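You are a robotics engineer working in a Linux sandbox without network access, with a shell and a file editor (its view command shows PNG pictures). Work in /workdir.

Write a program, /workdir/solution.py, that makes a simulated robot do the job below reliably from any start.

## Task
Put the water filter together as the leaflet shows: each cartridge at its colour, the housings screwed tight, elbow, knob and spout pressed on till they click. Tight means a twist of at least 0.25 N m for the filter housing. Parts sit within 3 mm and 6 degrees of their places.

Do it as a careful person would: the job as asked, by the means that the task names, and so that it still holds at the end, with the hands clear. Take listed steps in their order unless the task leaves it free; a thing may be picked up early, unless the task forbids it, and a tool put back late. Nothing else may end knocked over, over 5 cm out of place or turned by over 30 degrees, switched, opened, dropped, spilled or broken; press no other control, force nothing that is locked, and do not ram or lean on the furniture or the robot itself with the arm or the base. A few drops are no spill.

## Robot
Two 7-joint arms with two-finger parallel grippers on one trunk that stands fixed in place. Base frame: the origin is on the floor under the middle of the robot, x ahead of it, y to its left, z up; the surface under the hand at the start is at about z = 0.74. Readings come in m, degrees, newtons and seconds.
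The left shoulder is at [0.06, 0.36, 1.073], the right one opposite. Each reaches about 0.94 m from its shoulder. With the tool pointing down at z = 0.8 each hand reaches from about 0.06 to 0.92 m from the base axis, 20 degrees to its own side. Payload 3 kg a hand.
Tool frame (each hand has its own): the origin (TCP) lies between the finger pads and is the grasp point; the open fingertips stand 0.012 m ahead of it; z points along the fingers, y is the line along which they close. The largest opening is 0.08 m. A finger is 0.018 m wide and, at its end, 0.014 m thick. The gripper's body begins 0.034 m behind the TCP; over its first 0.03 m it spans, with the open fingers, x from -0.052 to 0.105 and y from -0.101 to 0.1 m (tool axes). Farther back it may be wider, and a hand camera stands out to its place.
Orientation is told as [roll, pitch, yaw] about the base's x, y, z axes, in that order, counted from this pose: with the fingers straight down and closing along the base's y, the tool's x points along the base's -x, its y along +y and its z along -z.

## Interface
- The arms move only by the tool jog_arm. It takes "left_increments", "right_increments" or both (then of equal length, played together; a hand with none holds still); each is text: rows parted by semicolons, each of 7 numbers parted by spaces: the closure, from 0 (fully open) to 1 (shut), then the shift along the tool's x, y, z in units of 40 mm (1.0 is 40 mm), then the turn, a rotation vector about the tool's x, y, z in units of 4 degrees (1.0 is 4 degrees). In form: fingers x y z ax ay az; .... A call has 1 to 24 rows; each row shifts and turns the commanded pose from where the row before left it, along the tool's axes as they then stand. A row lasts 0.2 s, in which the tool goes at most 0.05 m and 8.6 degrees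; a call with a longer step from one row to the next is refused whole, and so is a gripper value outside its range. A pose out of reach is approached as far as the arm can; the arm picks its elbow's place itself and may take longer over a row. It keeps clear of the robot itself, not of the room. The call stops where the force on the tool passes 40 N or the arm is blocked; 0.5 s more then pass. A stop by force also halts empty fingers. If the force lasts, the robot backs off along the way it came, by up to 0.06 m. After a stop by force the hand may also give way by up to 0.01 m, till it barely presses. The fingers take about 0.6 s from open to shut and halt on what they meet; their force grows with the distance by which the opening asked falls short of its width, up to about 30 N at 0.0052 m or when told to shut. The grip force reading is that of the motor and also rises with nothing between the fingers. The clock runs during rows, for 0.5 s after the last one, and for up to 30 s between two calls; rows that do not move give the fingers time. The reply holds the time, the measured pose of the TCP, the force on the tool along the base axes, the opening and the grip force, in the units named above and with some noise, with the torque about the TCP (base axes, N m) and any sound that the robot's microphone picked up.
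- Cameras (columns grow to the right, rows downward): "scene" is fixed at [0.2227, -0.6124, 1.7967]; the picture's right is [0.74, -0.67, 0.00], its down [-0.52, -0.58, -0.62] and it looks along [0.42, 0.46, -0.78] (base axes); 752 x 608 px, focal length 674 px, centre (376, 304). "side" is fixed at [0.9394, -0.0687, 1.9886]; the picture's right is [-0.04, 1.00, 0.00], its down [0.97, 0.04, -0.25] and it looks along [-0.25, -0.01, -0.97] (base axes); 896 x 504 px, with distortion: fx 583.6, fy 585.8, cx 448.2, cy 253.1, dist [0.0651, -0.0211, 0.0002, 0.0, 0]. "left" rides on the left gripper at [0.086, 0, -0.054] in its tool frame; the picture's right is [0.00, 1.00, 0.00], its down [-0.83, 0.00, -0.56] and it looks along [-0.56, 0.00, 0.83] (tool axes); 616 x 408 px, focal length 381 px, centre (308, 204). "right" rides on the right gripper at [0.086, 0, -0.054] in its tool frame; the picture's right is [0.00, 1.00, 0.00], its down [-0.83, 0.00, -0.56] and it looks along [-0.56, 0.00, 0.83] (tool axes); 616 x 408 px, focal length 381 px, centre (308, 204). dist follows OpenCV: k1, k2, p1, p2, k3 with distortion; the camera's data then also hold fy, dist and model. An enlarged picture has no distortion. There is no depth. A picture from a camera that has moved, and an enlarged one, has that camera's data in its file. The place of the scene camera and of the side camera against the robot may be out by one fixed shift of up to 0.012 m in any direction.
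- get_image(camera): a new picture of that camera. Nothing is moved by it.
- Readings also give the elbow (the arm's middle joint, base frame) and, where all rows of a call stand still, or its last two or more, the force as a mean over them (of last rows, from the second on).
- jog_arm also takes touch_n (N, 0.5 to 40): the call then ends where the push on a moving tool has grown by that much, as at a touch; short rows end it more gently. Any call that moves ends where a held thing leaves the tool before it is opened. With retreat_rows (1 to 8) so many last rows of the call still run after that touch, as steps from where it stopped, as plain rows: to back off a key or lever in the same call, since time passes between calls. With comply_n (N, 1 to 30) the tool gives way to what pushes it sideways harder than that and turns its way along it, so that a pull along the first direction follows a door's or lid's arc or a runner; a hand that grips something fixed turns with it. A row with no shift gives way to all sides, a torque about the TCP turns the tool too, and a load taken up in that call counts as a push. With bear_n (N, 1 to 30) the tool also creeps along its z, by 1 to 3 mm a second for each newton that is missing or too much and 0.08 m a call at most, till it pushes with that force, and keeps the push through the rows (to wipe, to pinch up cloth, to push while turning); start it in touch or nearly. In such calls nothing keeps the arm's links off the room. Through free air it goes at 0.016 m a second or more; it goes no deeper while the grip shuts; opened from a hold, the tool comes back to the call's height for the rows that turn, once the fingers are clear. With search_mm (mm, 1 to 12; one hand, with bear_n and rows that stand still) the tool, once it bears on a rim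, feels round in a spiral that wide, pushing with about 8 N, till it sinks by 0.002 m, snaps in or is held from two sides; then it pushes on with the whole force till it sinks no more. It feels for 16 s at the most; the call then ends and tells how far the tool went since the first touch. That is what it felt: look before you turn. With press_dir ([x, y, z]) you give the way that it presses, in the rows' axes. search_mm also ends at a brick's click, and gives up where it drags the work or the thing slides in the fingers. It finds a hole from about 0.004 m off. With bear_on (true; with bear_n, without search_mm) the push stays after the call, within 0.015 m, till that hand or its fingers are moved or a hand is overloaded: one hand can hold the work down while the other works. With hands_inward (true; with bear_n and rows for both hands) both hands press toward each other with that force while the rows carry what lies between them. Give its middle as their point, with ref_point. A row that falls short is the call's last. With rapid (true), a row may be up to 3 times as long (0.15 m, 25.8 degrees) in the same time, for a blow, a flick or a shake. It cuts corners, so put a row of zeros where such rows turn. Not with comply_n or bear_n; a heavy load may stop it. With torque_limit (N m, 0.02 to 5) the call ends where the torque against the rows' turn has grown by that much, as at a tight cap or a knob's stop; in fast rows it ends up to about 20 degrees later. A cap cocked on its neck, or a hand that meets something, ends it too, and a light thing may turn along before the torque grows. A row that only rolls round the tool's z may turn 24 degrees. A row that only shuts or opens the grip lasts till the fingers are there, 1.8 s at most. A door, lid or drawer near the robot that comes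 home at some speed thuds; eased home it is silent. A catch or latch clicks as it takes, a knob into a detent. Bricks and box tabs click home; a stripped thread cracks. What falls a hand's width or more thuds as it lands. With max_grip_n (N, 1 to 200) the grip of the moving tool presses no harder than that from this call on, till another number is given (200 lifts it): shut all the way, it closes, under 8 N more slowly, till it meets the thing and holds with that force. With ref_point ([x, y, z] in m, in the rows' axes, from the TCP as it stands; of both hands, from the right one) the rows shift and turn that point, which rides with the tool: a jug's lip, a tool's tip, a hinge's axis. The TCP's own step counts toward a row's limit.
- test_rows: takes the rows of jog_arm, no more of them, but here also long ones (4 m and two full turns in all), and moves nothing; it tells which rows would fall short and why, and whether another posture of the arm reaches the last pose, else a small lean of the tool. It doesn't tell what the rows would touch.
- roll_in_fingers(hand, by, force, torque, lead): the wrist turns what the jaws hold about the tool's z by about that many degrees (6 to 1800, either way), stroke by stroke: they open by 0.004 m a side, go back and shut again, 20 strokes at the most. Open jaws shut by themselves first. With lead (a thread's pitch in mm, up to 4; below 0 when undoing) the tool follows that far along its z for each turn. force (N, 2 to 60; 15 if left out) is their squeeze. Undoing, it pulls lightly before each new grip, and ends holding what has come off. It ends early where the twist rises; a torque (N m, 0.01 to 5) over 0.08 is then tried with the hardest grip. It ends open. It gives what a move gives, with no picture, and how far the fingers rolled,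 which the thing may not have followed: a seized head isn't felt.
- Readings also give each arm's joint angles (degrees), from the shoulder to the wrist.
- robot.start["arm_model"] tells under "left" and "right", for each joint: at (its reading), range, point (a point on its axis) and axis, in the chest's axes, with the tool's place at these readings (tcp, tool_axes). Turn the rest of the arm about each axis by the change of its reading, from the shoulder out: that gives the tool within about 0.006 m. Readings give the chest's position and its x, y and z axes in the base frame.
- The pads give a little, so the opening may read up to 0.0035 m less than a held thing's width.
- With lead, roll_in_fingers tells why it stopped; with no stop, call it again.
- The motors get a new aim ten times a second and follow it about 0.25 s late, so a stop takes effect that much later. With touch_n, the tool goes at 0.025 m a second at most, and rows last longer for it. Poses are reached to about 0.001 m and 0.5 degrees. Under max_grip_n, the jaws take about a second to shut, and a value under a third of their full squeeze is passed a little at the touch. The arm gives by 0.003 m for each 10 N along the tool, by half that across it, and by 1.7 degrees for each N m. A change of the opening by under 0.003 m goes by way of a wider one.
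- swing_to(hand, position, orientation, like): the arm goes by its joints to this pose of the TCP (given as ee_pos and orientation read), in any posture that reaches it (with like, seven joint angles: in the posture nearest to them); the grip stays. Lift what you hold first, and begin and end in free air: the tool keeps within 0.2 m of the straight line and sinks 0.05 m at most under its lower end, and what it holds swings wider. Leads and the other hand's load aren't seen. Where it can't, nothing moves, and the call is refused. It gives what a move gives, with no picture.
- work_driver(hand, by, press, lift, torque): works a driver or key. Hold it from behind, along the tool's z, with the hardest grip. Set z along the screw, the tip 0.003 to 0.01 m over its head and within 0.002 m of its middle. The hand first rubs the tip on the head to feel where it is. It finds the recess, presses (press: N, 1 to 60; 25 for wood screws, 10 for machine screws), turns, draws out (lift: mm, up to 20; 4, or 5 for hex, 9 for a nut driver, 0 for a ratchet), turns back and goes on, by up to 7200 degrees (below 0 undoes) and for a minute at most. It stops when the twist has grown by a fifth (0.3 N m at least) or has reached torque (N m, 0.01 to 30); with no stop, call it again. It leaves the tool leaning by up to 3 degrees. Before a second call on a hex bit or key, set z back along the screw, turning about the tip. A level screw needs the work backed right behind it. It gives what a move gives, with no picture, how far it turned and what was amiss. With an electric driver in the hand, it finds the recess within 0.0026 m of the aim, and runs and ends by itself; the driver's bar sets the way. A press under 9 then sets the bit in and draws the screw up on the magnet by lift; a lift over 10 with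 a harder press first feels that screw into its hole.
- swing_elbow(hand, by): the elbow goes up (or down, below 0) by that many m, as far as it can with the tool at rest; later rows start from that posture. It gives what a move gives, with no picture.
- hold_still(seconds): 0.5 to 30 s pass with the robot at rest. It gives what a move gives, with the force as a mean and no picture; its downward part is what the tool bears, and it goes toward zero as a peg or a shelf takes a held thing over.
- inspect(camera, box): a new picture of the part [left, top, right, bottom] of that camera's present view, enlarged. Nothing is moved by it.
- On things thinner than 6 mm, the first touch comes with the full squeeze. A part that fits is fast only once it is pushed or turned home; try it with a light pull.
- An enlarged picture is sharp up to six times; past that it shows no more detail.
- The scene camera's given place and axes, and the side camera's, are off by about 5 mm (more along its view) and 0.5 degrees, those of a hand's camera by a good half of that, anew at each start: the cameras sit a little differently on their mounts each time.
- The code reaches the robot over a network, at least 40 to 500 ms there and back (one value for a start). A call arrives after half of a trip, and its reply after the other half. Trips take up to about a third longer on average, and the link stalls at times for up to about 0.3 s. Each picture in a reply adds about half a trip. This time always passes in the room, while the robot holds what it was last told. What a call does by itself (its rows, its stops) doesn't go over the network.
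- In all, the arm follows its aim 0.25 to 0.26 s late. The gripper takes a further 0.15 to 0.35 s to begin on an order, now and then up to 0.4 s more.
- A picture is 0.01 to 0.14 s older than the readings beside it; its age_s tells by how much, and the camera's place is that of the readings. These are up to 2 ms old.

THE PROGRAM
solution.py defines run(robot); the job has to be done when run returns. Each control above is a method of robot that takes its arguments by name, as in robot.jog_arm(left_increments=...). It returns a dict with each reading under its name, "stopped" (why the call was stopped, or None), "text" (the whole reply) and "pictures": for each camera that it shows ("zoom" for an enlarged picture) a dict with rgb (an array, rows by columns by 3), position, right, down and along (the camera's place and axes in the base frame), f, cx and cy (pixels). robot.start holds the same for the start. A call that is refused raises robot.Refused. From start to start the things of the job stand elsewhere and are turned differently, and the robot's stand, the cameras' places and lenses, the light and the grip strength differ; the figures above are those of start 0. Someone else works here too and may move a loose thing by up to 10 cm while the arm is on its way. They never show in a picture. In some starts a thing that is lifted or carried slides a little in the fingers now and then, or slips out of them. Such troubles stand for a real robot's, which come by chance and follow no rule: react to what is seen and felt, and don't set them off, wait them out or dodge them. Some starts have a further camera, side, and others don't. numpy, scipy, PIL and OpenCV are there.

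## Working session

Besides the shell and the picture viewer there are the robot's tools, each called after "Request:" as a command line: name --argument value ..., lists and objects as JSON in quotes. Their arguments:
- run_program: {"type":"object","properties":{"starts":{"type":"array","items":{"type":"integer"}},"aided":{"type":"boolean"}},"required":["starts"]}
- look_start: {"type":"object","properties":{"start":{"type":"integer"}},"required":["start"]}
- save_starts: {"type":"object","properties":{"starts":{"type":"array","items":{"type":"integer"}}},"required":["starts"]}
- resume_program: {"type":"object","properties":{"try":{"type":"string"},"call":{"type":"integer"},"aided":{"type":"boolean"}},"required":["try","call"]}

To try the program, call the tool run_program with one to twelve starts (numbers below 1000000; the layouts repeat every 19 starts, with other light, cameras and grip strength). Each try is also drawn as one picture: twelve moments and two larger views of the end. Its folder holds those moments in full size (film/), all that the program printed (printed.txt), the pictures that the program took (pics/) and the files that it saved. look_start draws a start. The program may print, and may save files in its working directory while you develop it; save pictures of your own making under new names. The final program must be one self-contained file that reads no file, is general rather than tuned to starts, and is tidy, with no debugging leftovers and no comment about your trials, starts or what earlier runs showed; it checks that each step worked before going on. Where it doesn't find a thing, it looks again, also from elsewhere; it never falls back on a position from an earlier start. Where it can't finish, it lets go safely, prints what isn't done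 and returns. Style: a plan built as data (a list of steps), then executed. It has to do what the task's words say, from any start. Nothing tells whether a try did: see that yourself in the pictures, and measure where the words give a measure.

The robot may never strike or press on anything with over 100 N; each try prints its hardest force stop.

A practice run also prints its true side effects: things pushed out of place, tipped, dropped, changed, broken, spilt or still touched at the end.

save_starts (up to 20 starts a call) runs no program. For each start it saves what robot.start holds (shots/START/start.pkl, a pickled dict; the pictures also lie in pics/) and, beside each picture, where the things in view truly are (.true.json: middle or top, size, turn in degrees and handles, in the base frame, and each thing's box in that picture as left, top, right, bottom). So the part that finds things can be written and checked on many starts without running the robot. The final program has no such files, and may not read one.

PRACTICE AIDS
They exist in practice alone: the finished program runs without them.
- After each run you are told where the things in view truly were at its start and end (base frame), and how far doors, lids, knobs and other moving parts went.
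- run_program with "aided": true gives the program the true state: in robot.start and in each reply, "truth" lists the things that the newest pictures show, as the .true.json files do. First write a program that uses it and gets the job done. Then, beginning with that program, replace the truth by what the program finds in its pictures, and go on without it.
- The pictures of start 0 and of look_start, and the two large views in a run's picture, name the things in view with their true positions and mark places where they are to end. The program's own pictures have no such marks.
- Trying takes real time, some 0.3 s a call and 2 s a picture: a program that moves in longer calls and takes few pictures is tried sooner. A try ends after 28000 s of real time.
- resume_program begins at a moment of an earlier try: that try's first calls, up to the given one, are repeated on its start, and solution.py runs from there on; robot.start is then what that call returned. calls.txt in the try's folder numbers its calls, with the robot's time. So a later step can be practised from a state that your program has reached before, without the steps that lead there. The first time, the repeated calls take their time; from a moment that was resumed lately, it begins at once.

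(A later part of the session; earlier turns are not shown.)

```bash
cd /workdir; cat src/50_plan.py src/60_scene.py src/70_planner.py
```

```text
# ---------------------------------------------------------------------------------------- the plan

@dataclass(frozen=True)
class Step:
    """One part onto its seat.  Heights (mm) are those of the part's underside over the table."""
    name: str
    shape: Shape
    spot: tuple
    rim: float
    let_go: float
    home: float
    finish: str
    facing: float = None


BASE, LEAFLET = base_shape(), leaflet_shape()
CARTRIDGE_BOARD = board_shape(*[(x, -55, 21, 25) for x in (-95, 0, 95)])
HOUSING_BOARD = board_shape((-112, 54, 21, 11), (107, 76, 30, 6))
RING, HOUSING, STRAINER = ring_shape(), housing_shape(), strainer_shape()
ELBOW, KNOB, SPOUT = elbow_shape(), knob_shape(), spout_shape()
CARTRIDGES = {colour: cartridge_shape(colour) for colour in NECKS}

PLAN = [
    *[Step(f"sealing ring over the {colour} neck", RING, spot, rim=53, let_go=41, home=34, finish="lay")
      for colour, spot in NECKS.items()],
    *[Step(f"{colour} cartridge at its colour", CARTRIDGES[colour], spot, rim=53, let_go=34, home=34, finish="lay")
      for colour, spot in NECKS.items()],
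    *[Step(f"housing screwed tight over the {colour} cartridge", HOUSING, spot, rim=53, let_go=48, home=39, finish="screw")
      for colour, spot in NECKS.items()],
    Step("strainer in the inlet", STRAINER, PORT, rim=49, let_go=38, home=34, finish="lay"),
    Step("elbow clicked onto the inlet", ELBOW, PORT, rim=49, let_go=34, home=34, finish="click", facing=90),
    Step("knob clicked onto its stem", KNOB, STEM, rim=54, let_go=37.5, home=37.5, finish="click"),
    Step("spout clicked onto its post", SPOUT, POST, rim=56, let_go=34, home=34, finish="click", facing=-90),
]


# --------------------------------------------------------------------------------------- the scene

CONVINCING = 0.29


@dataclass(eq=False)
class Thing:
    shape: Shape
    pose: np.ndarray = None
    step: Step = None

    @property
    def middle(self):
        return placed(self.pose, self.shape.middle)


class Scene:
    """What is known of the table.  A thing's pose is None while it is missing; a part at home has its step."""

    def __init__(self):
        self.base, self.leaflet = Thing(BASE), Thing(LEAFLET)
        self.boards = {1: Thing(CARTRIDGE_BOARD), -1: Thing(HOUSING_BOARD)}
        order = [HOUSING, *CARTRIDGES.values(), RING, KNOB, ELBOW, STRAINER, SPOUT]
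        self.parts = [Thing(shape) for shape in sorted((step.shape for step in PLAN), key=order.index)]
        self.room = Solids(boxes=[block((0, 2000), (-2000, 2000), (0, TABLE / MM))])
        self.beyond = Solids()

    def solids(self, *without):
        things = [self.base, self.leaflet, *self.boards.values(), *self.parts]
        return sum((thing.shape.solids.at(thing.pose) for thing in things
                    if thing.pose is not None and thing not in without), self.room)

    def loose(self, shape=None):
        return [part for part in self.parts if not part.step and part.pose is not None and shape in (None, part.shape)]

    def seat(self, step, height, facing=0):
        return self.base.pose @ frame(np.array([*step.spot, height]) * MM) @ turn(Z, facing)

    def shift_base(self, pose):
        for part in self.parts:
            if part.step:
                part.pose = pose @ inverse(self.base.pose) @ part.pose
        self.base.pose = pose

    def settled(self, pose):
        """The pose, set exactly upright on the surface under it if it nearly is."""
        floors = self.base.pose[2, 3] + np.array([0, BOARD, PEDESTAL]) * MM
        floor = floors[np.abs(floors - pose[2, 3]).argmin()]
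        if tilt(pose) > 6 or abs(floor - pose[2, 3]) > 3 * MM:
            return pose
        return frame([*pose[:2, 3], floor]) @ turn(Z, heading(pose))

    def find_base(self, views):
        found = ranked(BASE, Chart(views).candidates(BASE, Solids(), 4), views, Solids(), ((10, 10, 5), (0.5, 0.5, 5)))
        if not found or found[0][0] < CONVINCING:
            return False
        if self.base.pose is None:
            self.base.pose = found[0][1]
        self.shift_base(found[0][1])
        return True

    def find_furniture(self, views):
        """The leaflet behind the base, the walls by it, and the board on either side."""
        guesses = self.base.pose @ frame(grid([0.17, 0.18], np.arange(-0.06, 0.061, 0.012), [0]))
        self.leaflet.pose = ranked(LEAFLET, guesses, views, self.solids(self.leaflet), ((10, 10, 1), (0.3, 0.3, 2)))[0][1]
        self.room += Solids(boxes=[block((195, 400), (-900, 900), (0, 900), self.leaflet.pose),
                                   block((-700, 400), (640, 900), (0, 900), self.base.pose)])
        self.beyond = Solids(boxes=[block((-900, 900), (-1400, -630), (-50, 300), self.base.pose)])
        chart = Chart(views)
        for side, board in self.boards.items():
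            other_side = Solids(boxes=[block((-900, 900), (0, -2000 * side), (-50, 300), self.base.pose)])
            guesses = chart.candidates(board.shape, other_side + self.beyond, 3)
            found = ranked(board.shape, guesses, views, self.solids(board), ((8, 8, 1), (0.2, 0.2, 4)))
            board.pose = found[0][1] if found and found[0][0] > CONVINCING else None

    def best_twin(self, part, pose, views):
        twins = [pose @ twin for twin in part.shape.twins if tilt(pose @ twin) < 135]
        return ranked(part.shape, twins, views, self.solids(part), (3, 10), NEAR)[:1]

    def find_parts(self, views):
        """Searches the views for every missing part."""
        chart = Chart(views)
        for shape in dict.fromkeys(part.shape for part in self.parts if part.pose is None):
            missing = [part for part in self.parts if part.shape is shape and part.pose is None]
            guesses = chart.candidates(shape, self.solids() + self.beyond, len(missing) + 3)
            for score, pose in ranked(shape, guesses, views, self.solids()):
                if missing and score > CONVINCING - 0.05 and self.plausible(shape, pose):
                    for score, pose in self.best_twin(missing[0], pose, views):
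                        if score > CONVINCING:
                            missing.pop(0).pose = self.settled(pose)

    def plausible(self, shape, pose):
        """Whether the shape rests on something there, and in nothing."""
        distances = self.solids().distance(placed(pose, shape.skin[:, :3]))
        apart = all(norm(placed(pose, shape.middle) - part.middle) > 0.015 for part in self.parts if part.pose is not None)
        return apart and distances.min() < 6 * MM and np.mean(distances < -3.5 * MM) < 0.08

    def review(self, views):
        """Forgets the place of every loose part that the views should show there and do not."""
        for part in self.loose():
            screens = self.solids(part)
            showing = [view for view in views if view.shows(placed(part.pose, part.shape.skin[:, :3]), screens).mean() > 0.7
                       and norm(origin(view.camera) - part.middle) < 0.65]
            if showing:
                score, pose = ranked(part.shape, [part.pose], showing, screens, (2, 3), NEAR)[0]
                if score < 0.55 * CONVINCING:
                    part.pose = None


# ---------------------------------------------------------------------------------------- planning

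SPARE_OPENING = 0.012
STAND_OFF = 0.045
REGRASP_COST = 3.5
SEAT_LOOK = 0.024


def backed(tool, distance):
    return tool @ frame([0, 0, -distance])


def crowding(gap, least, ample):
    """A cost that starts where a gap is less than ample and is infinite where it is less than least."""
    return np.where(gap < least, np.inf, np.clip((ample - gap) / (ample - least), 0, 1) ** 2)


@cache
def grasp_table(shape):
    """All grasps of a shape by pinch and lean (rows) and azimuth (columns), their widths and own costs."""
    grasps, costs = [], []
    for pinch in shape.pinches:
        tools = pinch.grasps()
        fingers, spread = finger_balls(pinch.width * MM), finger_balls(pinch.width * MM + SPARE_OPENING)
        cost = pinch.cost + 0.6 * (LEANS[:, None] / 60) ** 2 + np.where(np.isin(AZIMUTHS, pinch.azimuths), 0, np.inf)
        cost = cost + np.where(gaps(shape.solids, tools, fingers) < -1.5 * MM, np.inf, 0)
        for distance in 0, 0.015, 0.03, STAND_OFF:
            cost += 0.25 * crowding(gaps(shape.solids, backed(tools, distance), spread), 2 * MM, 5 * MM)
            cost += 0.25 * crowding(gaps(shape.solids, backed(tools, distance), PALM), 3 * MM, 8 * MM)
        foot = origin(inverse(tools @ CAMERA_MOUNT))
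        cost += 0.8 * (np.abs(foot[..., 1]) > 0.5 * foot[..., 2])
        grasps.append(tools)
        costs.append(cost)
    widths = np.repeat([pinch.width * MM for pinch in shape.pinches], len(LEANS))
    return np.concatenate(grasps), widths, np.concatenate(costs)


@dataclass(eq=False)
class Site:
    """A place where a part may be put: what it costs to reach it there, and from there on, for each turn of it."""
    pose: np.ndarray
    onward: np.ndarray
    step: Step = None
    final: bool = False
    access: np.ndarray = None

    def options(self):
        return np.array([np.roll(self.access, -index, -1) for index in range(len(AZIMUTHS))])


@dataclass
class Leg:
    """One pick and place."""
    cost: float
    arm: Arm
    start: np.ndarray
    grasp: np.ndarray
    width: float
    site: Site
    facing: float


class Planner:
    """Chooses hands, grasps and stopping places, so that hand and forearm keep clear of the scene."""

    def __init__(self, scene, arms):
        self.scene, self.arms = scene, arms
        self.failed = []

    def room_cost(self, tools, widths, obstacles):
        """How cramped the hand is at the poses, on its way in and on its way up."""
        costs = np.zeros(len(tools))
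        for way, opened in ((np.eye(4), False), (frame([0, 0, -0.02]), False), (frame([0, 0, -STAND_OFF]), True)):
            for rise in (0, 0.03, 0.07) if way[2, 3] != -0.02 else (0,):
                for width in np.unique(widths):
                    left = np.flatnonzero(np.isfinite(costs) & (widths == width))
                    poses = moved(tools[left] @ way, rise * Z)
                    fingers = finger_balls(FULL_OPENING if opened else width + SPARE_OPENING)
                    costs[left] = np.maximum(costs[left], crowding(gaps(obstacles, poses, fingers), 0.5 * MM, 7 * MM)
                                             + 2 * crowding(gaps(obstacles, poses, PALM), 4 * MM, 20 * MM))
        return costs

    def arm_cost(self, arm, tools, obstacles):
        joints, reached = arm.linkage.solve(tools)
        cost = 0.5 * arm.linkage.strain(joints) + crowding(arm.linkage.forearm_gap(joints, obstacles), 0, 0.04)
        cost += 1.5 * np.clip(-arm.side * tools[:, 1, 3] - 0.05, 0, None)
        for other, tool in self.failed:
            if other is arm:
                alike = (np.degrees(norm(turn_vector(tools @ inverse(tool)))) < 18) & (norm(origin(tools - tool)) < 0.02)
                cost += 1.5 * alike
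        return np.where(reached, cost, np.inf), joints

    def access(self, shape, pose, obstacles, wanted=True):
        """For each arm and grasp, the cost of having the hand on a part at the pose."""
        grasps, widths, own = grasp_table(shape)
        costs = np.full((len(self.arms),) + own.shape, np.inf)
        rows, columns = np.nonzero(np.isfinite(own).any(1, keepdims=True) & np.ones(own.shape, bool) & wanted)
        tools = pose @ grasps[rows, columns]
        room = np.where(tools[:, 2, 2] < 0.1, 0, np.inf)
        room[room == 0] = self.room_cost(tools[room == 0], widths[rows][room == 0], obstacles)
        for cost, arm in zip(costs, self.arms):
            fits = np.isfinite(room) & (norm(placed(tools, [0, 0, -0.3]) - arm.linkage.shoulder) < 0.9)
            if fits.any():
                cost[rows[fits], columns[fits]] = room[fits] + self.arm_cost(arm, tools[fits], obstacles)[0]
        return costs

    def turns_that_fit(self, part, pose):
        """Zero for the turns in which the part at the pose is clear of the other parts, else infinite."""
        others = sum((other.shape.solids.at(other.pose) for other in self.scene.parts
                      if other is not part and other.pose is not None), Solids())
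        outer = part.shape.skin[norm(part.shape.skin[:, :2]) > 0.03]
        if not len(outer):
            return np.zeros(len(AZIMUTHS))
        return np.where(gaps(others, pose @ turn(Z, AZIMUTHS), outer) > 6 * MM, 0, np.inf)

    def free_spots(self, part, around):
        """Two spots on the bare table, roomy and near the given point."""
        spots = grid(np.arange(0.40, self.scene.base.pose[0, 3] - 0.11, 0.02), np.arange(-0.5, 0.51, 0.02), [0.0])
        spots[:, 2] = self.scene.base.pose[2, 3]
        things = self.scene.solids(part)
        things = Solids(things.rods, things.boxes[1:])
        room = things.distance(spots[:, None] + np.array([0.005, 0.04, 0.09])[:, None] * Z, 0.14).min(1)
        rating = np.where(room > 0.05, room - 0.25 * norm(spots[:, :2] - around), -np.inf)
        for _ in range(2):
            if np.isfinite(rating.max()):
                best = spots[rating.argmax()]
                rating[norm(spots - best) < 0.12] = -np.inf
                yield best

    def table_sites(self, part, around):
        """Sites on free spots: upright if the part can stand, and lying as it lies but facing other ways."""
        for number, spot in enumerate(self.free_spots(part, around)):
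            if part.shape is not SPOUT:
                yield Site(frame(spot), np.zeros(len(AZIMUTHS)))
            if tilt(part.pose) > 45 and number == 0:
                axis = part.pose[:3, 2]
                level = spin(np.radians(90 - tilt(part.pose)) * unit(np.cross(Z, axis))) @ frame(axes=part.pose[:3, :3])
                for bearing in 135, 180, 225:
                    pose = turn(Z, bearing - np.degrees(np.arctan2(axis[1], axis[0]))) @ level
                    shift = spot - placed(pose, part.shape.middle)
                    shift[2] = spot[2] - placed(pose, part.shape.skin[:, :3])[:, 2].min()
                    yield Site(moved(pose, shift), np.where(AZIMUTHS == 0, 1.0, np.inf))

    def goal_site(self, step):
        facing = np.zeros(len(AZIMUTHS)) if step.facing is None else np.where(AZIMUTHS == step.facing % 360, 0, np.inf)
        return Site(self.scene.seat(step, step.let_go), facing, step, final=True)

    def first_leg(self, part, goals, stops=(), without=()):
        """The first leg of the cheapest way to bring the part to one of the goals, by way of stops if need be."""
        shape, obstacles = part.shape, self.scene.solids(part, *without)
        grasps, widths, own = grasp_table(shape)
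        starts = [part.pose]
        if shape in CARTRIDGES.values() and tilt(part.pose) > 30:
            starts.append(part.pose @ shape.upside_down)
        picks = np.array([self.access(shape, start, obstacles, np.isfinite(own)) for start in starts]) + own
        if not np.isfinite(picks).any():
            return None
        sites, leg, stops = list(goals), None, iter(stops)
        for regrasps in range(4):
            for site in sites:
                if site.access is None:
                    site.access = self.access(shape, site.pose, obstacles)
            ahead = np.array([site.options() for site in sites])
            if regrasps == 0:
                values = np.array([site.onward for site in sites])
            else:
                entry = np.array([site.onward for site in sites])
                stopping = entry + REGRASP_COST + (ahead + own + held).min((2, 3, 4))
                values = np.where(np.array([site.final for site in sites])[:, None], entry, stopping)
            totals = (ahead + values[..., None, None, None]).reshape((-1,) + ahead.shape[2:])
            held = totals.min(0)
            start, arm, row, column = np.unravel_index((picks + held).argmin(), picks.shape)
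            cost = (picks + held).min()
            if np.isfinite(cost):
                site, facing = divmod(totals[:, arm, row, column].argmin(), len(AZIMUTHS))
                leg = Leg(cost, self.arms[arm], starts[start], grasps[row, column], widths[row], sites[site], AZIMUTHS[facing])
                if cost < picks.min() + (regrasps + 1) * REGRASP_COST + 1:
                    break
            sites += list(stops)
        return leg

    def toward_seat(self, part, step, without=()):
        def stops():
            yield from self.table_sites(part, [0.52, 0])
            if step.facing is not None:
                pose = self.scene.seat(step, step.rim - 8)
                yield Site(pose, 0.5 + self.turns_that_fit(part, pose), step)

        return self.first_leg(part, [self.goal_site(step)], stops(), without)

    def out_of_the_way(self, part):
        sites = list(self.table_sites(part, [0.44, 0.6 * part.pose[1, 3]]))
        for site in sites:
            site.final, site.onward = True, site.onward * REGRASP_COST
        return self.first_leg(part, sites) if sites else None

    def next_move(self, step):
        """The part to move next for the step, and its leg: the step's own part, or one that is in the way."""
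        scene = self.scene
        seat = origin(scene.seat(step, step.home))
        own_parts = sorted(scene.loose(step.shape), key=lambda part: norm(part.middle - seat))
        for part in self.must_go_first(step):
            leg = self.out_of_the_way(part)
            if leg:
                return part, leg
        legs = []
        for part in own_parts:
            legs += [(part, leg) for leg in [self.toward_seat(part, step)] if leg]
            if legs and legs[-1][1].cost < 2:
                break
        if legs:
            return min(legs, key=lambda pair: pair[1].cost)
        for part in own_parts:
            near = [other for other in scene.loose() if other is not part and
                    min(norm(other.middle - part.middle), norm(other.middle - seat)) < 0.17]
            for other in sorted(near, key=lambda other: norm(other.middle - part.middle)):
                if self.toward_seat(part, step, without=[other]):
                    leg = self.out_of_the_way(other)
                    if leg:
                        return other, leg
        raise Trouble("no grasp reaches it")

    def must_go_first(self, step):
        """Loose parts that lie on the step's seat, or that could hardly be picked up once the step is done."""
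        seated = step.shape.solids.at(self.scene.seat(step, step.home))
        column = Solids([upright_rod(*step.spot, step.home, 200, 32)]).at(self.scene.base.pose)
        for part in self.scene.loose():
            if part.shape is step.shape:
                continue
            gap = gaps(column, part.pose, part.shape.skin)
            if gap < 0.004:
                yield part
            elif gap < 0.1 and step.shape is not RING:
                own = grasp_table(part.shape)[2]
                now, later = ((self.access(part.shape, part.pose, obstacles, np.isfinite(own)) + own).min()
                              for obstacles in (self.scene.solids(part), self.scene.solids(part) + seated))
                if later > now + 2:
                    yield part
```

```bash
cd /workdir; cat dev/lib.py dev/t_scene.py dev/t_plan.py dev/t_base.py; cat ex.py; cat exlib.py | head -150
```

```text
import glob,pickle,time,types,sys
for _f in sorted(glob.glob('/workdir/src/*.py')): exec(compile(open(_f).read(),_f,'exec'))
class FakeArm:
    def __init__(s,n): s.name=n; s.lens=np.eye(4)
def load(s):
    d=pickle.load(open(f'/workdir/data/{s}.pkl','rb')); arms={n:FakeArm(n) for n in('left','right')}; V=[]
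    for p in d['pics']:
        a=arms[p['hand']]; a.tool=p['tool']; a.opening=p['opening']; V.append(View(p,a))
    return d,arms,V
def overlay(v,items,scale=1,crop=None):
    im=np.clip(v.rgb,0,255).astype('u1')
    im=cv2.resize(im,None,fx=scale,fy=scale,interpolation=cv2.INTER_CUBIC)
    for it in items:
        sh,pose=it[:2]; col=it[2] if len(it)>2 else (0,255,0)
        P,_=sh.outline(pose,origin(v.camera)); ok=v.shows(P,sh.opaque.at(pose))
        for u in (v.project(P[ok])[0]+.5)*scale-.5: cv2.circle(im,(int(u[0]*8),int(u[1]*8)),6,col,-1,shift=3)
    if crop is not None:
        c=((v.project(crop[0][None])[0][0]+.5)*scale); im=cv2.getRectSubPix(im,(crop[1],crop[1]),(float(round(c[0]))+.5,float(round(c[1]))+.5))
    return im
def sheet(ims,name,cols=3,s=1):
    h=max(i.shape[0] for i in ims);w=max(i.shape[1] for i in ims)
    ims=[np.pad(i,((0,h-i.shape[0]),(0,w-i.shape[1]),(0,0))) for i in ims]
    while len(ims)%cols: ims.append(ims[0]*0)
    im=np.vstack([np.hstack(ims[i:i+cols]) for i in range(0,len(ims),cols)])
    cv2.imwrite('/workdir/view/'+name,cv2.resize(im,None,fx=s,fy=s,interpolation=cv2.INTER_AREA)[...,::-1])
def scene_of(s):
    D=pickle.load(open(f'/workdir/data/scene{s}.pkl','rb')); sc=Scene(); sc.base.pose=D['base']; sc.leaflet.pose=D['leaflet']; sc.room=Solids(*D['room'])
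    for k,b in sc.boards.items(): b.pose=D['boards'][k]
    for p,q in zip(sc.parts,D['parts']): p.pose=q
    return sc
def loaded(s):
    d,arms,V=load(s); l=pickle.load(open('/workdir/data/cal.pkl','rb'))[s][1]
    for n in arms: arms[n].lens=l[n]
    return d,arms,V
from lib import *
cal=pickle.load(open('/workdir/data/cal.pkl','rb'))
NAMES={'housing':'filter housing','blue cartridge':'mineral cartridge','black cartridge':'carbon cartridge','white cartridge':'sediment cartridge','ring':'sealing ring','knob':'tap knob','elbow':'inlet elbow','strainer':'thimble strainer','spout':'swivel spout','leaflet':'leaflet'}
for s in map(int,sys.argv[1:]):
    d,arms,V=load(s); t0=time.time(); base,l=cal[s]
    for n in arms: arms[n].lens=l[n]
    W=[V[i] for i in(0,3,4,5,6,7,8,11,12,13,14,15)]
    sc=Scene(); sc.base.pose=base; sc.find_furniture(W); t1=time.time(); sc.find_parts(W)
    txt=''
    for p in sc.parts+[sc.leaflet]:
        if p.pose is None: txt+=f' {p.shape.name}:MISSING'; continue
        t=min([t for t in d['truth'] if t['name']==NAMES[p.shape.name]],key=lambda t:norm(p.middle-t['centre'])); e=(p.middle-t['centre'])*1e3
        if p is sc.leaflet: e[0]+=22
        txt+=f" {p.shape.name[:3]}:{merit(p.shape,p.pose,W,sc.solids(p)):.2f}"+(f'(BAD {e.round()})' if norm(e)>6 else '')
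    print(s,txt,[b.pose is not None for b in sc.boards.values()],f'{t1-t0:.0f}s {time.time()-t1:.0f}s',flush=True)
    pickle.dump(dict(base=base,leaflet=sc.leaflet.pose,boards={k:b.pose for k,b in sc.boards.items()},parts=[p.pose for p in sc.parts],room=(sc.room.rods,sc.room.boxes)),open(f'/workdir/data/scene{s}.pkl','wb'))
from lib import *
for s in map(int,sys.argv[1:]):
    st=pickle.load(open(f'/workdir/shots/{s}/start.pkl','rb')); rob=types.SimpleNamespace(start=st)
    arms=[Arm(rob,n,dict(st)) for n in('left','right')]
    sc=scene_of(s); pl=Planner(sc,arms); out=[]; t0=time.time()
    for step in PLAN:
        for k in range(6):
            if not sc.loose(step.shape): out.append(f'{step.shape.name}:MISSING'); break
            try: part,leg=pl.next_move(step)
            except Trouble as e: out.append(f'{step.shape.name}:FAIL'); break
            G,W,O=grasp_table(part.shape); r,c=np.argwhere(np.abs(G-leg.grasp).max((2,3))<1e-9)[0]
            pk=leg.start@leg.grasp; pt=leg.site.pose@turn(Z,leg.facing)@leg.grasp
            fin=leg.site.final and leg.site.step is step
            out.append(f"{part.shape.name[:3]}{'' if fin else '>seat' if leg.site.step else '>stand' if tilt(leg.site.pose)<5 else '>lie'}:{leg.arm.name[0]} p{r//len(LEANS)} a{LEANS[r%len(LEANS)]} t{180-tilt(pk):.0f} r{lean_and_roll(pk)[1]:.0f}/{lean_and_roll(pt)[1]:.0f} c{leg.cost:.1f}")
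            part.pose=leg.site.pose@turn(Z,leg.facing)
            if fin: part.step=step; part.pose=sc.seat(step,step.home,leg.facing); break
    print(s,f'{time.time()-t0:.0f}s',' | '.join(out),flush=True)
from lib import *
B=base_shape(); out={}
for s in range(19):
    d,arms,V=load(s); t0=time.time()
    tb=[t for t in d['truth'] if t['name']=='water filter base'][0]['centre']
    ch=Chart([V[8]]); c=ch.candidates(B,Solids(),3); t1=time.time()
    res=[]
    for p in c:
        p=fit(B,p,[V[8]],[5,4,3,2,1.5,1],(10,(.5,.5,5))); res.append((support(B,p,[V[8]])*colouring(B,p,[V[8]]),p))
    p=max(res,key=lambda r:r[0])[1]; W=V[:4]+V[8:12]
    p=fit(B,p,W,[8,6,5,4,3,2,1.5,1,.7,.5,.4,.4],(10,(.3,.3,5)),calibrate=list(arms.values()))
    print(s,[round(r[0],2) for r in res],(1e3*(origin(p)-[tb[0],tb[1],.74])).round(1),np.degrees(turn_vector(p)).round(2),[round(support(B,p,[v]),2) for v in W],*[np.r_[origin(a.lens)*1e3,np.degrees(turn_vector(a.lens))].round(1) for a in arms.values()],round(t1-t0,1),round(time.time()-t1,1))
    out[s]=(p,{n:a.lens for n,a in arms.items()})
    if s==7: sheet([overlay(v,[(B,p)]) for v in W],'m.png',3)
pickle.dump(out,open('/workdir/data/cal.pkl','wb'))
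import pickle
SURVEY=[((-.30,.10,.45),(-.02,.10)),((-.22,.0,.18),(0,0)),((-.11,.16,.25),(0,0)),((-.08,.03,.30),(0,0)),
        ((-.10,.12,.45),(.02,.40)),((-.10,.33,.44),(.10,.36)),((-.07,.44,.42),(.06,.15)),((-.42,.32,.44),(-.18,.33))]
def aimed(eye,target):
    along=unit(target-eye);right=unit(np.cross(Z,along));return frame(eye,np.stack([right,np.cross(along,right),along],-1))@inverse(CAMERA_MOUNT)
def run(robot):
    rd=dict(robot.start);arms=[Arm(robot,h,rd) for h in('left','right')]
    T=robot.start['truth'];B=[t['centre'] for t in T if t['name']=='water filter base'];B=np.array(B[0] if B else [.767,-.022,0]);B[2]=.74
    log=[];msg=[]
    def go(a,goal,h=1.0):
        q,ok=a.linkage.solve(goal[None]);r=a.play(a.course(goal,q[0],h),1)
        msg.append((a.name,bool(ok[0]),np.degrees(q[0]).round().tolist(),a.read('joint angles').round().tolist(),(1e3*(origin(a.tool)-origin(goal))).round(1).tolist(),r['stopped'],r['time']))
    go(arms[1],arms[1].home)
    for a in arms:
        for e,t in SURVEY:
            eye=B+np.array(e)*[1,a.side,1];tg=B+[t[0],t[1]*a.side,.02]
            c=aimed(eye+np.linspace(0,.2,21)[:,None]*unit((a.linkage.shoulder-eye)*[1,1,0]),tg)
            q,ok=a.linkage.solve(c);go(a,c[np.argmax(ok&(q[:,3]>np.radians(52)))],.9)
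            r=robot.get_image(camera=a.name);log.append(dict(r['pictures'][a.name],hand=a.name,tool=a.tool,opening=a.opening,truth=r['truth']))
        go(a,a.home)
    pickle.dump(log,open('log.pkl','wb'));open('log.txt','w').write('\n'.join(map(str,msg)))
import numpy as np, time, pickle
from scipy.spatial.transform import Rotation as Rot
R0=np.diag([-1.,1,-1])
def rpy(o): return Rot.from_euler('xyz',o,degrees=True).as_matrix()@R0
def torpy(R): return Rot.from_matrix(R@R0).as_euler('xyz',degrees=True)
class X:
    def __init__(s,robot):
        s.r=robot; s.last=robot.start; s.g={'left':0.,'right':0.}; s.log=[]
        for h in s.g: s.g[h]=0. if s.last[h+'_grip_width']>.078 else 1.
    def call(s,name,**k):
        t=time.time(); r=getattr(s.r,name)(**k)
        if 'left_ee_pos' in r: s.last=r
        s.dt=time.time()-t
        return r
    def pose(s,h): return np.array(s.last[h+'_ee_pos']),rpy(s.last[h+'_orientation'])
    def rows(s,h,p,R,step=.04,astep=8):
        p0,R0_=s.pose(h); rv=Rot.from_matrix(R0_.T@R).as_rotvec()
        n=int(max(1,np.ceil(np.linalg.norm(p-p0)/step),np.ceil(np.degrees(np.linalg.norm(rv))/astep)))
        out=[]
        for i in range(n):
            Ri=R0_@Rot.from_rotvec(rv*i/n).as_matrix()
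            out.append([s.g[h],*(Ri.T@(p-p0)/n/.04),*(np.degrees(rv)/n/4)])
        return out
    def jog(s,h,rows,**k):
        return s.call('jog_arm',**{h+'_increments':'; '.join(' '.join(f'{v:.5f}' for v in r) for r in rows)},**k)
    def move(s,h,p,R,step=.04,astep=8,**k):
        p=np.array(p,float)
        if np.ndim(R)==1: R=rpy(R)
        rows=s.rows(h,p,R,step,astep)
        for i in range(0,len(rows),24):
            r=s.jog(h,rows[i:i+24],**k)
            if r['stopped']: break
        q,Q=s.pose(h)
        print('move',h,np.round(p,4),'err',np.round((q-p)*1e3,1),np.round(np.degrees(Rot.from_matrix(Q@R.T).as_rotvec()),2),'F',r[h+'_wrist_force'],'w',r[h+'_grip_width'],'t',r['time'],'real %.1f'%s.dt,r['stopped'],list(r.get('pictures',{})))
        return r
    def pic(s,cam,box=None):
        r=s.call('get_image',camera=cam) if box is None else s.call('inspect',camera=cam,box=[float(b) for b in box])
        p=dict(r['pictures'][cam if box is None else 'zoom']); p['cam']=cam; p['box']=box
        p['read']={k:v for k,v in s.last.items() if k not in('pictures','text')}
        s.log.append(p); return p
    def save(s,n='log.pkl'): pickle.dump(s.log,open(n,'wb'))
def proj(p,X):
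    d=np.asarray(X)-p['position']; z=d@p['along']
    return np.stack([p['cx']+p['f']*(d@p['right'])/z,p['cy']+p['f']*(d@p['down'])/z],-1)
def lookpose(target,along,dist,right=(0,1,0)):
    along=np.array(along,float);along/=np.linalg.norm(along);right=np.array(right,float);right-=along*(right@along);right/=np.linalg.norm(right)
    down=np.cross(along,right)
    C=np.array([[0,1,0],[-.8272,0,-.5619],[-.5619,0,.8272]]).T
    R=np.stack([right,down,along],1)@C.T
    return np.array(target)-along*dist-R@[.086,0,-.054],R
def zoombox(p,X,rad):
    c=proj(p,X);z=(np.asarray(X)-p['position'])@p['along'];h=rad*p['f']/z;H,W=p['rgb'].shape[:2];w=h*W/H
    w=min(w,W/2);h=min(h,H/2)
    cx=np.clip(c[0],w,W-w);cy=np.clip(c[1],h,H-h)
    return [round(cx-w),round(cy-h),round(cx+w),round(cy+h)]
import builtins
def print(*a):
    with open('log.txt','a') as f: builtins.print(*a,file=f)
class A:
    def __init__(s,x,h): s.x=x;s.h=h;s.sync();s.g=x.g[h]
    def sync(s): s.p,s.R=s.x.pose(s.h)
    def rep(s,tag,r):
        h=s.h;extra=[l for l in r['text'].split('\n') if not l.startswith(('left_','right_','chest','time','stops so'))]
        print(tag,np.round(np.array(r[h+'_ee_pos'])*1e3,1),r[h+'_orientation'],'F',r.get(h+'_mean force',r[h+'_wrist_force']),'M',r[h+'_moment'],'w',r[h+'_grip_width'],r[h+'_grip_force'],'t',r['time'],extra)
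    def go(s,p,R=None,step=.04,astep=8,hold=0,tag='go',**k):
        p=np.array(p,float);R=s.R if R is None else rpy(R) if np.ndim(R)==1 else R
        rv=Rot.from_matrix(s.R.T@R).as_rotvec();d=p-s.p
        n=int(max(1,np.ceil(np.linalg.norm(d)/step),np.ceil(np.degrees(np.linalg.norm(rv))/astep)))
        rows=[[s.g,*((s.R@Rot.from_rotvec(rv*i/n).as_matrix()).T@d/n/.04),*(np.degrees(rv)/n/4)] for i in range(n)]+[[s.g]+[0]*6]*hold
        for i in range(0,len(rows),24):
            r=s.x.jog(s.h,rows[i:i+24],**k)
            if r['stopped']: break
        s.p,s.R=p,R
        if r['stopped'] or 'bear_n' in k: s.sync()
        if tag: s.rep(tag,r)
        return r
    def fine(s,p,R=None,n=4):
        p=np.array(p,float);s.go(p,R,hold=1,tag=None);e=[]
        for i in range(n):
            d=p-s.x.pose(s.h)[0];e.append(np.round(d*1e3,1).tolist())
            if np.linalg.norm(d[:2])<.00035 or i==n-1: break
            s.go(s.p+d*.8,tag=None)
        print('fine',np.round(p*1e3,1),e)
    def grip(s,w,**k):
        s.g=float(np.clip(1-w/.08,0,1));r=s.x.jog(s.h,[[s.g]+[0]*6],**k);s.rep('grip',r)
    def up(s,dz,**k): return s.go(s.p+[0,0,dz],**k)
    def pic(s,X=None,rad=.05):
        P=s.x.pic(s.h)
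        if X is not None: s.x.pic(s.h,zoombox(P,X,rad))
def tr(r,name): return [t for t in r['truth'] if t['name']==name]
def showtruth(x,cam='side'):
    r=x.call('get_image',camera=cam)
    print('TRUTH',[(t['name'][:8],t['centre'],t['yaw'],t['tilt']) for t in r['truth'] if abs(t['centre'][1]+.022)<.15])
```

View /workdir/start0/pics/000_scene.png

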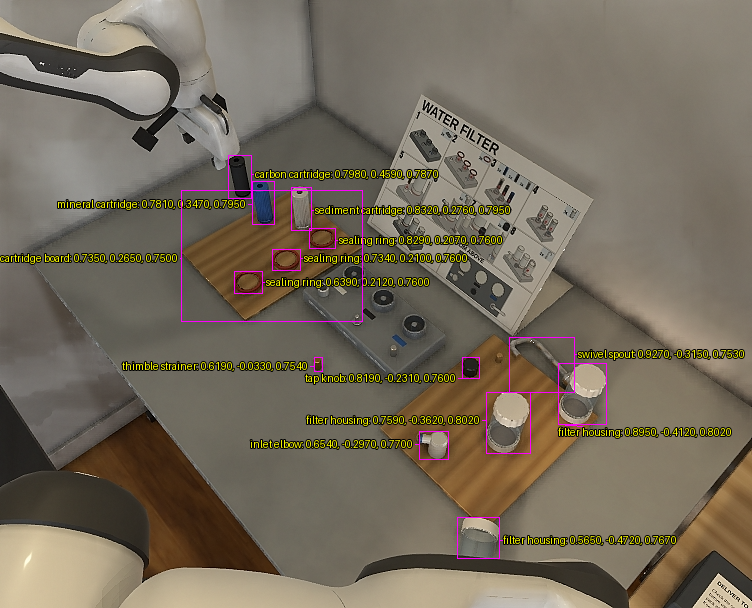

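View /workdir/start0/pics/000_side.png

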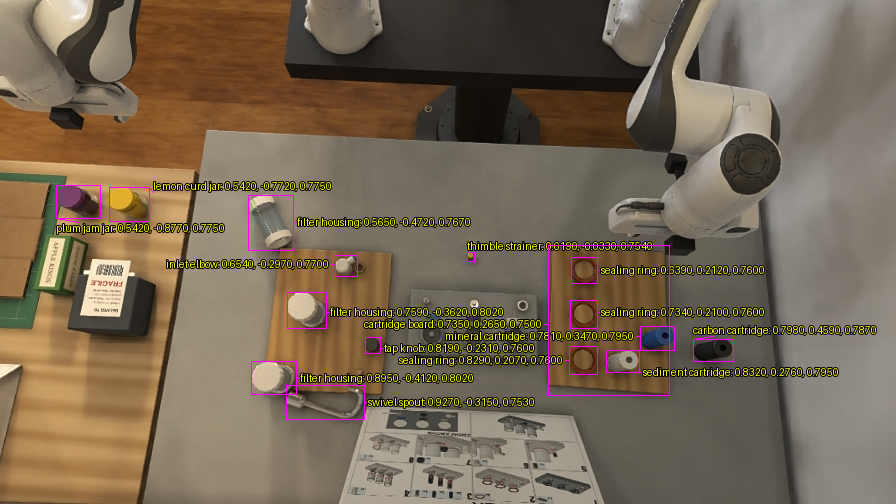

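```bash
cd /workdir/dev; export OMP_NUM_THREADS=1; (python t_plan.py 0 1 2 3 4 5 6 7 8 9 > /tmp/pa.txt 2>&1 &) ; python t_plan.py 10 11 12 13 14 15 16 17 18 > /tmp/pb.txt 2>&1; sleep 15; cat /tmp/pa.txt /tmp/pb.txt
```

```text
0 6s rin:l p0 a-10 t10 r-140/160 c0.6 | rin:l p0 a-20 t20 r-70/150 c0.6 | rin:r p0 a10 t10 r40/20 c0.7 | whi:l p0 a10 t10 r-10/-20 c0.0 | bla:l p0 a20 t20 r40/-50 c0.1 | blu:l p0 a30 t30 r-110/-60 c0.6 | hou:r p0 a-20 t20 r-10/-150 c0.1 | hou:r p0 a20 t20 r0/20 c0.1 | hou:r p0 a-60 t31 r29/-80 c1.6 | str:l p0 a-30 t30 r-90/110 c0.4 | elb:r p2 a30 t30 r38/0 c1.9 | kno:r p0 a20 t20 r40/0 c1.7 | spout:FAIL
1 10s rin:l p0 a0 t0 r-180/-70 c0.2 | rin:l p0 a0 t0 r-100/10 c0.2 | rin:r p0 a0 t0 r80/-180 c1.4 | whi:l p0 a45 t23 r-85/-130 c0.8 | bla:l p0 a10 t10 r-180/-40 c0.0 | blu:l p0 a10 t10 r160/-40 c0.1 | hou:l p0 a-60 t32 r-1/50 c1.7 | hou:r p0 a0 t0 r120/-20 c0.0 | hou:r p0 a-60 t32 r103/-50 c1.1 | str:r p0 a-30 t30 r-80/110 c0.6 | elb:r p0 a-30 t30 r-57/110 c0.4 | kno:r p0 a30 t30 r120/10 c1.1 | spo>seat:r p2 a-75 t14 r-42/-90 c8.2 | spo:r p3 a0 t0 r0/90 c0.8
2 8s rin:l p0 a-10 t10 r-20/-10 c0.5 | rin:l p0 a0 t0 r90/-50 c0.2 | rin:l p0 a0 t0 r-170/160 c0.4 | whi:l p0 a0 t0 r100/-100 c0.0 | bla:l p0 a-10 t10 r0/-20 c0.0 | blu:l p0 a0 t0 r90/-120 c0.0 | hou:l p0 a0 t0 r30/-100 c0.3 | hou:r p0 a10 t10 r10/40 c0.1 | hou:r p0 a0 t0 r180/80 c0.0 | str:r p0 a30 t30 r110/-10 c0.7 | elb:l p0 a20 t20 r-61/-60 c1.3 | kno:r p0 a20 t20 r-170/0 c1.8 | spo>seat:r p1 a-75 t25 r-35/150 c9.4 | spo:r p2 a-30 t30 r-40/150 c0.8
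3 8s rin:l p0 a0 t0 r-100/-100 c0.2 | rin:l p0 a0 t0 r-100/-120 c0.2 | rin:l p0 a0 t0 r-10/-120 c0.3 | whi:l p0 a20 t20 r-10/160 c0.1 | bla:l p0 a-10 t11 r10/-30 c0.0 | blu:l p0 a60 t30 r-83/50 c2.0 | hou:r p0 a10 t10 r180/40 c0.1 | hou:r p0 a0 t0 r180/130 c0.0 | hou:r p1 a-90 t20 r130/-70 c3.8 | str:r p0 a-30 t30 r20/110 c0.8 | elb:r p0 a-30 t30 r-107/120 c1.4 | kno:r p0 a30 t30 r170/10 c1.5 | spo>seat:r p0 a-75 t21 r-173/-90 c7.0 | spo:r p3 a0 t0 r-10/90 c0.8
4 7s rin:l p0 a0 t7 r-160/-20 c0.3 | rin:l p0 a0 t0 r-110/50 c0.2 | rin:r p0 a0 t0 r100/100 c0.4 | whi:l p0 a0 t0 r-100/60 c0.0 | bla:l p0 a0 t0 r-100/50 c0.0 | blu:l p0 a20 t20 r180/-50 c0.2 | hou:r p0 a-60 t31 r84/120 c1.2 | hou:r p0 a-10 t10 r-20/20 c0.0 | housing:FAIL | str:r p0 a-30 t30 r90/110 c0.6 | elb:r p0 a-30 t30 r-37/110 c0.3 | kno:r p0 a30 t30 r155/10 c1.9 | spo>seat:r p1 a60 t32 r105/100 c6.3 | spo:r p2 a-30 t30 r10/80 c0.5
5 8s rin:l p0 a0 t0 r90/-10 c0.2 | rin:l p0 a0 t0 r80/-30 c0.2 | rin:l p0 a-10 t10 r-40/-30 c0.3 | whi:l p0 a0 t0 r100/70 c0.0 | bla:l p0 a20 t20 r-180/160 c0.1 | blu:l p0 a0 t0 r30/60 c0.0 | hou:l p0 a20 t20 r-50/170 c0.4 | hou:r p0 a10 t10 r-170/40 c0.1 | hou:r p0 a0 t0 r-80/100 c0.0 | str:l p0 a-30 t30 r-30/110 c0.6 | elb:l p0 a-30 t30 r60/110 c0.9 | kno:r p0 a30 t8 r81/10 c0.9 | spo>seat:r p2 a-75 t19 r23/150 c7.8 | spo:r p2 a-30 t30 r-50/160 c0.8
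6 9s rin:l p0 a0 t0 r70/-60 c0.2 | rin:l p0 a0 t0 r80/-20 c0.3 | rin:r p0 a10 t10 r50/-160 c0.6 | whi:l p0 a0 t0 r90/60 c0.0 | bla:l p0 a10 t11 r-160/-40 c0.0 | blu:l p0 a20 t20 r-180/-50 c0.2 | hou:r p0 a-10 t10 r-0/-150 c0.0 | hou:r p0 a0 t0 r0/120 c0.0 | hou:r p0 a-60 t32 r105/-70 c1.1 | str:r p0 a30 t30 r170/-20 c0.4 | elb:r p0 a-30 t30 r43/110 c0.9 | kno:r p0 a20 t20 r150/0 c1.8 | spo>seat:r p1 a60 t34 r-97/90 c6.8 | spo:r p3 a0 t0 r0/90 c0.8
7 9s rin:l p0 a0 t0 r-120/30 c0.2 | rin:l p0 a0 t0 r70/-30 c0.2 | rin:l p0 a0 t0 r80/150 c0.3 | whi:l p0 a0 t0 r-110/60 c0.0 | bla:l p1 a-75 t15 r-103/-140 c3.2 | blu:l p0 a0 t0 r-110/50 c0.0 | hou:r p0 a10 t10 r-180/40 c0.1 | hou:r p0 a0 t0 r100/130 c0.0 | elb>lie:r p1 a90 t3 r91/180 c6.3 | housing:FAIL | str>stand:l p0 a0 t0 r160/160 c6.3 | str:r p0 a30 t30 r-130/-10 c0.5 | elb:l p1 a-75 t15 r-0/-170 c4.5 | kno:r p0 a30 t30 r150/10 c1.3 | spo>seat:r p1 a-75 t14 r-2/-80 c7.1 | spo:r p2 a-30 t30 r-0/80 c0.5
8 10s rin:l p0 a0 t0 r-30/-40 c0.2 | rin:l p0 a0 t0 r-170/-70 c0.2 | rin:l p0 a0 t0 r-90/-70 c0.3 | white cartridge:FAIL | bla:l p0 a-20 t20 r-10/-20 c0.1 | blu:l p0 a0 t0 r-170/-150 c0.0 | hou:l p0 a0 t0 r130/170 c0.1 | hou:r p0 a10 t10 r-170/40 c0.1 | hou:r p0 a0 t0 r-180/-150 c0.0 | str:r p0 a30 t30 r90/-10 c0.8 | elb>lie:r p1 a90 t13 r51/135 c16.6 | elb>seat:l p1 a-75 t19 r-43/90 c9.4 | elb:l p0 a-45 t45 r-150/100 c2.4 | kno:r p0 a30 t5 r99/10 c1.3 | spo:r p3 a0 t0 r92/90 c0.8
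9 7s rin:l p0 a0 t0 r-90/-100 c0.2 | rin:l p0 a-10 t10 r-10/-20 c0.3 | rin:l p0 a0 t0 r-120/-80 c0.3 | whi:l p0 a0 t0 r-80/-100 c0.0 | bla:l p0 a-10 t10 r20/-20 c0.0 | blu:l p0 a0 t0 r-70/60 c0.0 | hou:l p0 a0 t0 r-130/-100 c0.1 | hou:l p0 a-60 t32 r-8/-130 c1.9 | hou:r p0 a-60 t31 r75/-60 c1.1 | str>stand:r p0 a-20 t20 r120/50 c5.9 | str:l p0 a-30 t30 r-30/110 c0.6 | elb:l p0 a-30 t30 r-86/110 c1.1 | kno:r p0 a20 t20 r30/-0 c2.1 | spo:r p3 a0 t0 r87/90 c0.8
10 8s rin:l p0 a0 t0 r30/-50 c0.2 | rin:l p0 a0 t8 r-10/-50 c0.2 | rin:l p0 a0 t0 r-70/-50 c0.3 | whi:l p0 a75 t15 r-176/-100 c2.7 | bla:l p0 a-75 t15 r85/-110 c3.0 | blu:l p0 a0 t0 r90/-130 c0.0 | hou:r p0 a20 t20 r-170/40 c0.2 | hou:r p0 a0 t0 r-90/-50 c0.0 | hou:r p1 a75 t25 r-53/110 c2.7 | str:r p0 a30 t30 r-130/0 c0.5 | elb:l p0 a-30 t30 r-153/110 c1.0 | kno:r p0 a20 t20 r-170/0 c1.7 | spo>seat:r p1 a-90 t4 r-97/-80 c9.2 | spo:r p2 a-30 t30 r90/160 c0.8
11 10s rin:l p0 a0 t0 r80/-50 c0.2 | rin:l p0 a0 t0 r30/-20 c0.3 | rin:l p0 a-20 t20 r-50/150 c0.7 | whi:l p0 a0 t0 r-90/60 c0.0 | str>stand:r p0 a-30 t30 r-140/30 c2.1 | bla:l p0 a10 t10 r160/-40 c0.0 | blu:l p0 a20 t20 r180/-50 c0.2 | hou:r p0 a-10 t10 r0/-150 c0.0 | hou:r p0 a10 t10 r0/30 c0.0 | hou:r p0 a0 t0 r-90/130 c0.0 | str:r p0 a30 t30 r-150/-20 c0.4 | elb:r p2 a30 t30 r6/0 c1.9 | kno:r p0 a20 t20 r95/0 c1.8 | spo>seat:r p1 a-90 t7 r167/-80 c7.7 | spo:r p3 a0 t0 r0/90 c0.8
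12 7s rin:l p0 a0 t0 r0/-10 c0.2 | rin:l p0 a0 t0 r-0/-50 c0.3 | rin:r p0 a10 t10 r50/20 c0.6 | whi:l p0 a30 t30 r10/-120 c0.3 | bla:l p0 a10 t10 r-160/-40 c0.0 | blu:l p0 a20 t20 r50/-50 c0.2 | hou:r p0 a-10 t10 r0/-150 c0.0 | hou:r p0 a10 t10 r-0/30 c0.0 | hou:r p0 a-60 t32 r9/-70 c2.9 | str:r p0 a30 t30 r170/-20 c0.4 | elb:r p0 a-30 t30 r54/110 c0.8 | kno:r p0 a45 t17 r106/10 c1.7 | spo>seat:r p0 a-75 t18 r6/-90 c7.0 | spo:r p3 a0 t0 r-0/90 c0.8
13 8s rin:l p0 a0 t0 r-120/10 c0.2 | rin:l p0 a0 t0 r-160/10 c0.2 | rin:l p0 a-10 t10 r-0/-30 c0.3 | whi:l p0 a10 t10 r-0/-10 c0.0 | bla:l p0 a0 t0 r20/-30 c0.0 | blu:l p0 a0 t0 r-170/-30 c0.0 | hou:r p0 a-30 t30 r10/-140 c0.4 | str>stand:l p0 a10 t10 r150/150 c2.3 | hou:l p0 a-60 t32 r8/-130 c1.7 | housing:MISSING | str:l p0 a-30 t30 r-30/110 c0.6 | elb:r p2 a30 t30 r122/0 c1.3 | kno:r p0 a30 t30 r-70/10 c1.5 | spo>seat:r p1 a60 t34 r-60/100 c6.0 | spo:r p2 a-30 t30 r0/80 c0.6
14 11s rin:l p0 a0 t0 r-10/-70 c0.2 | rin:l p0 a0 t0 r30/-40 c0.2 | rin:l p0 a10 t10 r170/-40 c0.4 | whi:l p0 a0 t0 r-170/60 c0.0 | bla:r p0 a60 t30 r-179/130 c1.6 | blu:l p0 a10 t10 r-170/-40 c0.1 | hou:r p0 a0 t0 r-90/-50 c0.0 | hou:r p0 a0 t0 r-90/-60 c0.0 | housing:FAIL | str:r p0 a-30 t30 r-10/110 c0.3 | elb>lie:r p1 a90 t4 r76/-180 c15.4 | elb>seat:l p1 a-75 t16 r1/80 c9.0 | elb:l p0 a30 t30 r20/-70 c1.6 | kno:r p0 a30 t30 r-170/10 c1.4 | spo>seat:r p1 a75 t20 r10/110 c6.5 | spo:r p2 a-30 t30 r10/80 c0.5
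15 5s rin:l p0 a0 t0 r-70/-90 c0.2 | rin:l p0 a0 t0 r-100/-80 c0.2 | rin:l p0 a0 t0 r-10/-30 c0.3 | whi:l p0 a0 t0 r40/60 c0.0 | bla:r p0 a45 t45 r-174/120 c2.2 | blu:l p0 a0 t0 r100/50 c0.0 | hou:r p0 a10 t10 r10/40 c0.1 | hou:r p0 a0 t0 r180/80 c0.0 | hou:r p0 a-60 t32 r85/-50 c1.1 | str:r p0 a30 t30 r120/-10 c0.7 | elb:r p2 a30 t30 r145/0 c1.1 | kno:r p0 a30 t30 r160/10 c1.6 | spout:MISSING
16 7s rin:l p0 a0 t0 r-100/-120 c0.2 | rin:l p0 a0 t0 r-20/-140 c0.2 | rin:r p0 a0 t0 r90/-30 c0.3 | whi:l p0 a0 t0 r-10/160 c0.0 | bla:l p0 a10 t10 r150/-40 c0.0 | blu:l p0 a-10 t10 r-10/140 c0.2 | hou:r p0 a0 t0 r80/-60 c0.0 | hou:r p0 a0 t0 r70/-60 c0.0 | hou:r p0 a-60 t32 r77/-50 c0.9 | str:r p0 a-30 t30 r-10/110 c0.3 | elb:r p0 a-30 t30 r-124/110 c0.8 | kno:r p0 a20 t20 r165/0 c2.0 | spo>seat:r p0 a-90 t4 r-88/170 c11.8 | spo:r p3 a-10 t10 r80/-90 c0.9
17 7s rin:l p0 a0 t0 r10/-40 c0.2 | rin:l p0 a10 t10 r80/160 c0.4 | rin:l p0 a0 t0 r-140/-90 c0.3 | whi:l p0 a0 t0 r-0/-100 c0.0 | bla:l p0 a10 t10 r-160/160 c0.0 | blu:l p0 a0 t0 r-0/60 c0.0 | hou:r p0 a-30 t30 r-40/-140 c0.4 | hou:r p0 a10 t10 r-170/40 c0.1 | hou:r p0 a-60 t32 r102/-60 c1.1 | strainer:FAIL | elb:l p0 a30 t30 r-83/-70 c1.0 | kno:r p0 a30 t30 r120/10 c1.7 | spo>seat:r p0 a-75 t19 r174/-90 c7.0 | spo:r p2 a-30 t30 r80/170 c0.7
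18 8s rin:l p0 a0 t0 r-60/10 c0.2 | rin:l p0 a0 t0 r-100/-170 c0.2 | rin:l p0 a0 t0 r-10/160 c0.2 | whi:l p0 a0 t0 r-90/70 c0.0 | bla:r p0 a-45 t26 r107/-80 c1.1 | blu:l p0 a0 t0 r-90/-150 c0.0 | hou:r p0 a30 t30 r-180/40 c0.3 | hou:r p0 a10 t10 r-180/30 c0.1 | hou:r p0 a-90 t20 r109/-80 c3.8 | str:r p0 a30 t30 r-150/-0 c0.5 | elb>lie:r p1 a90 t4 r111/135 c10.4 | elb:r p1 a45 t45 r137/20 c3.9 | kno:r p0 a30 t30 r-65/10 c1.4 | spo>seat:r p1 a75 t14 r-180/100 c7.7 | spo:r p2 a-30 t30 r80/160 c0.7
```

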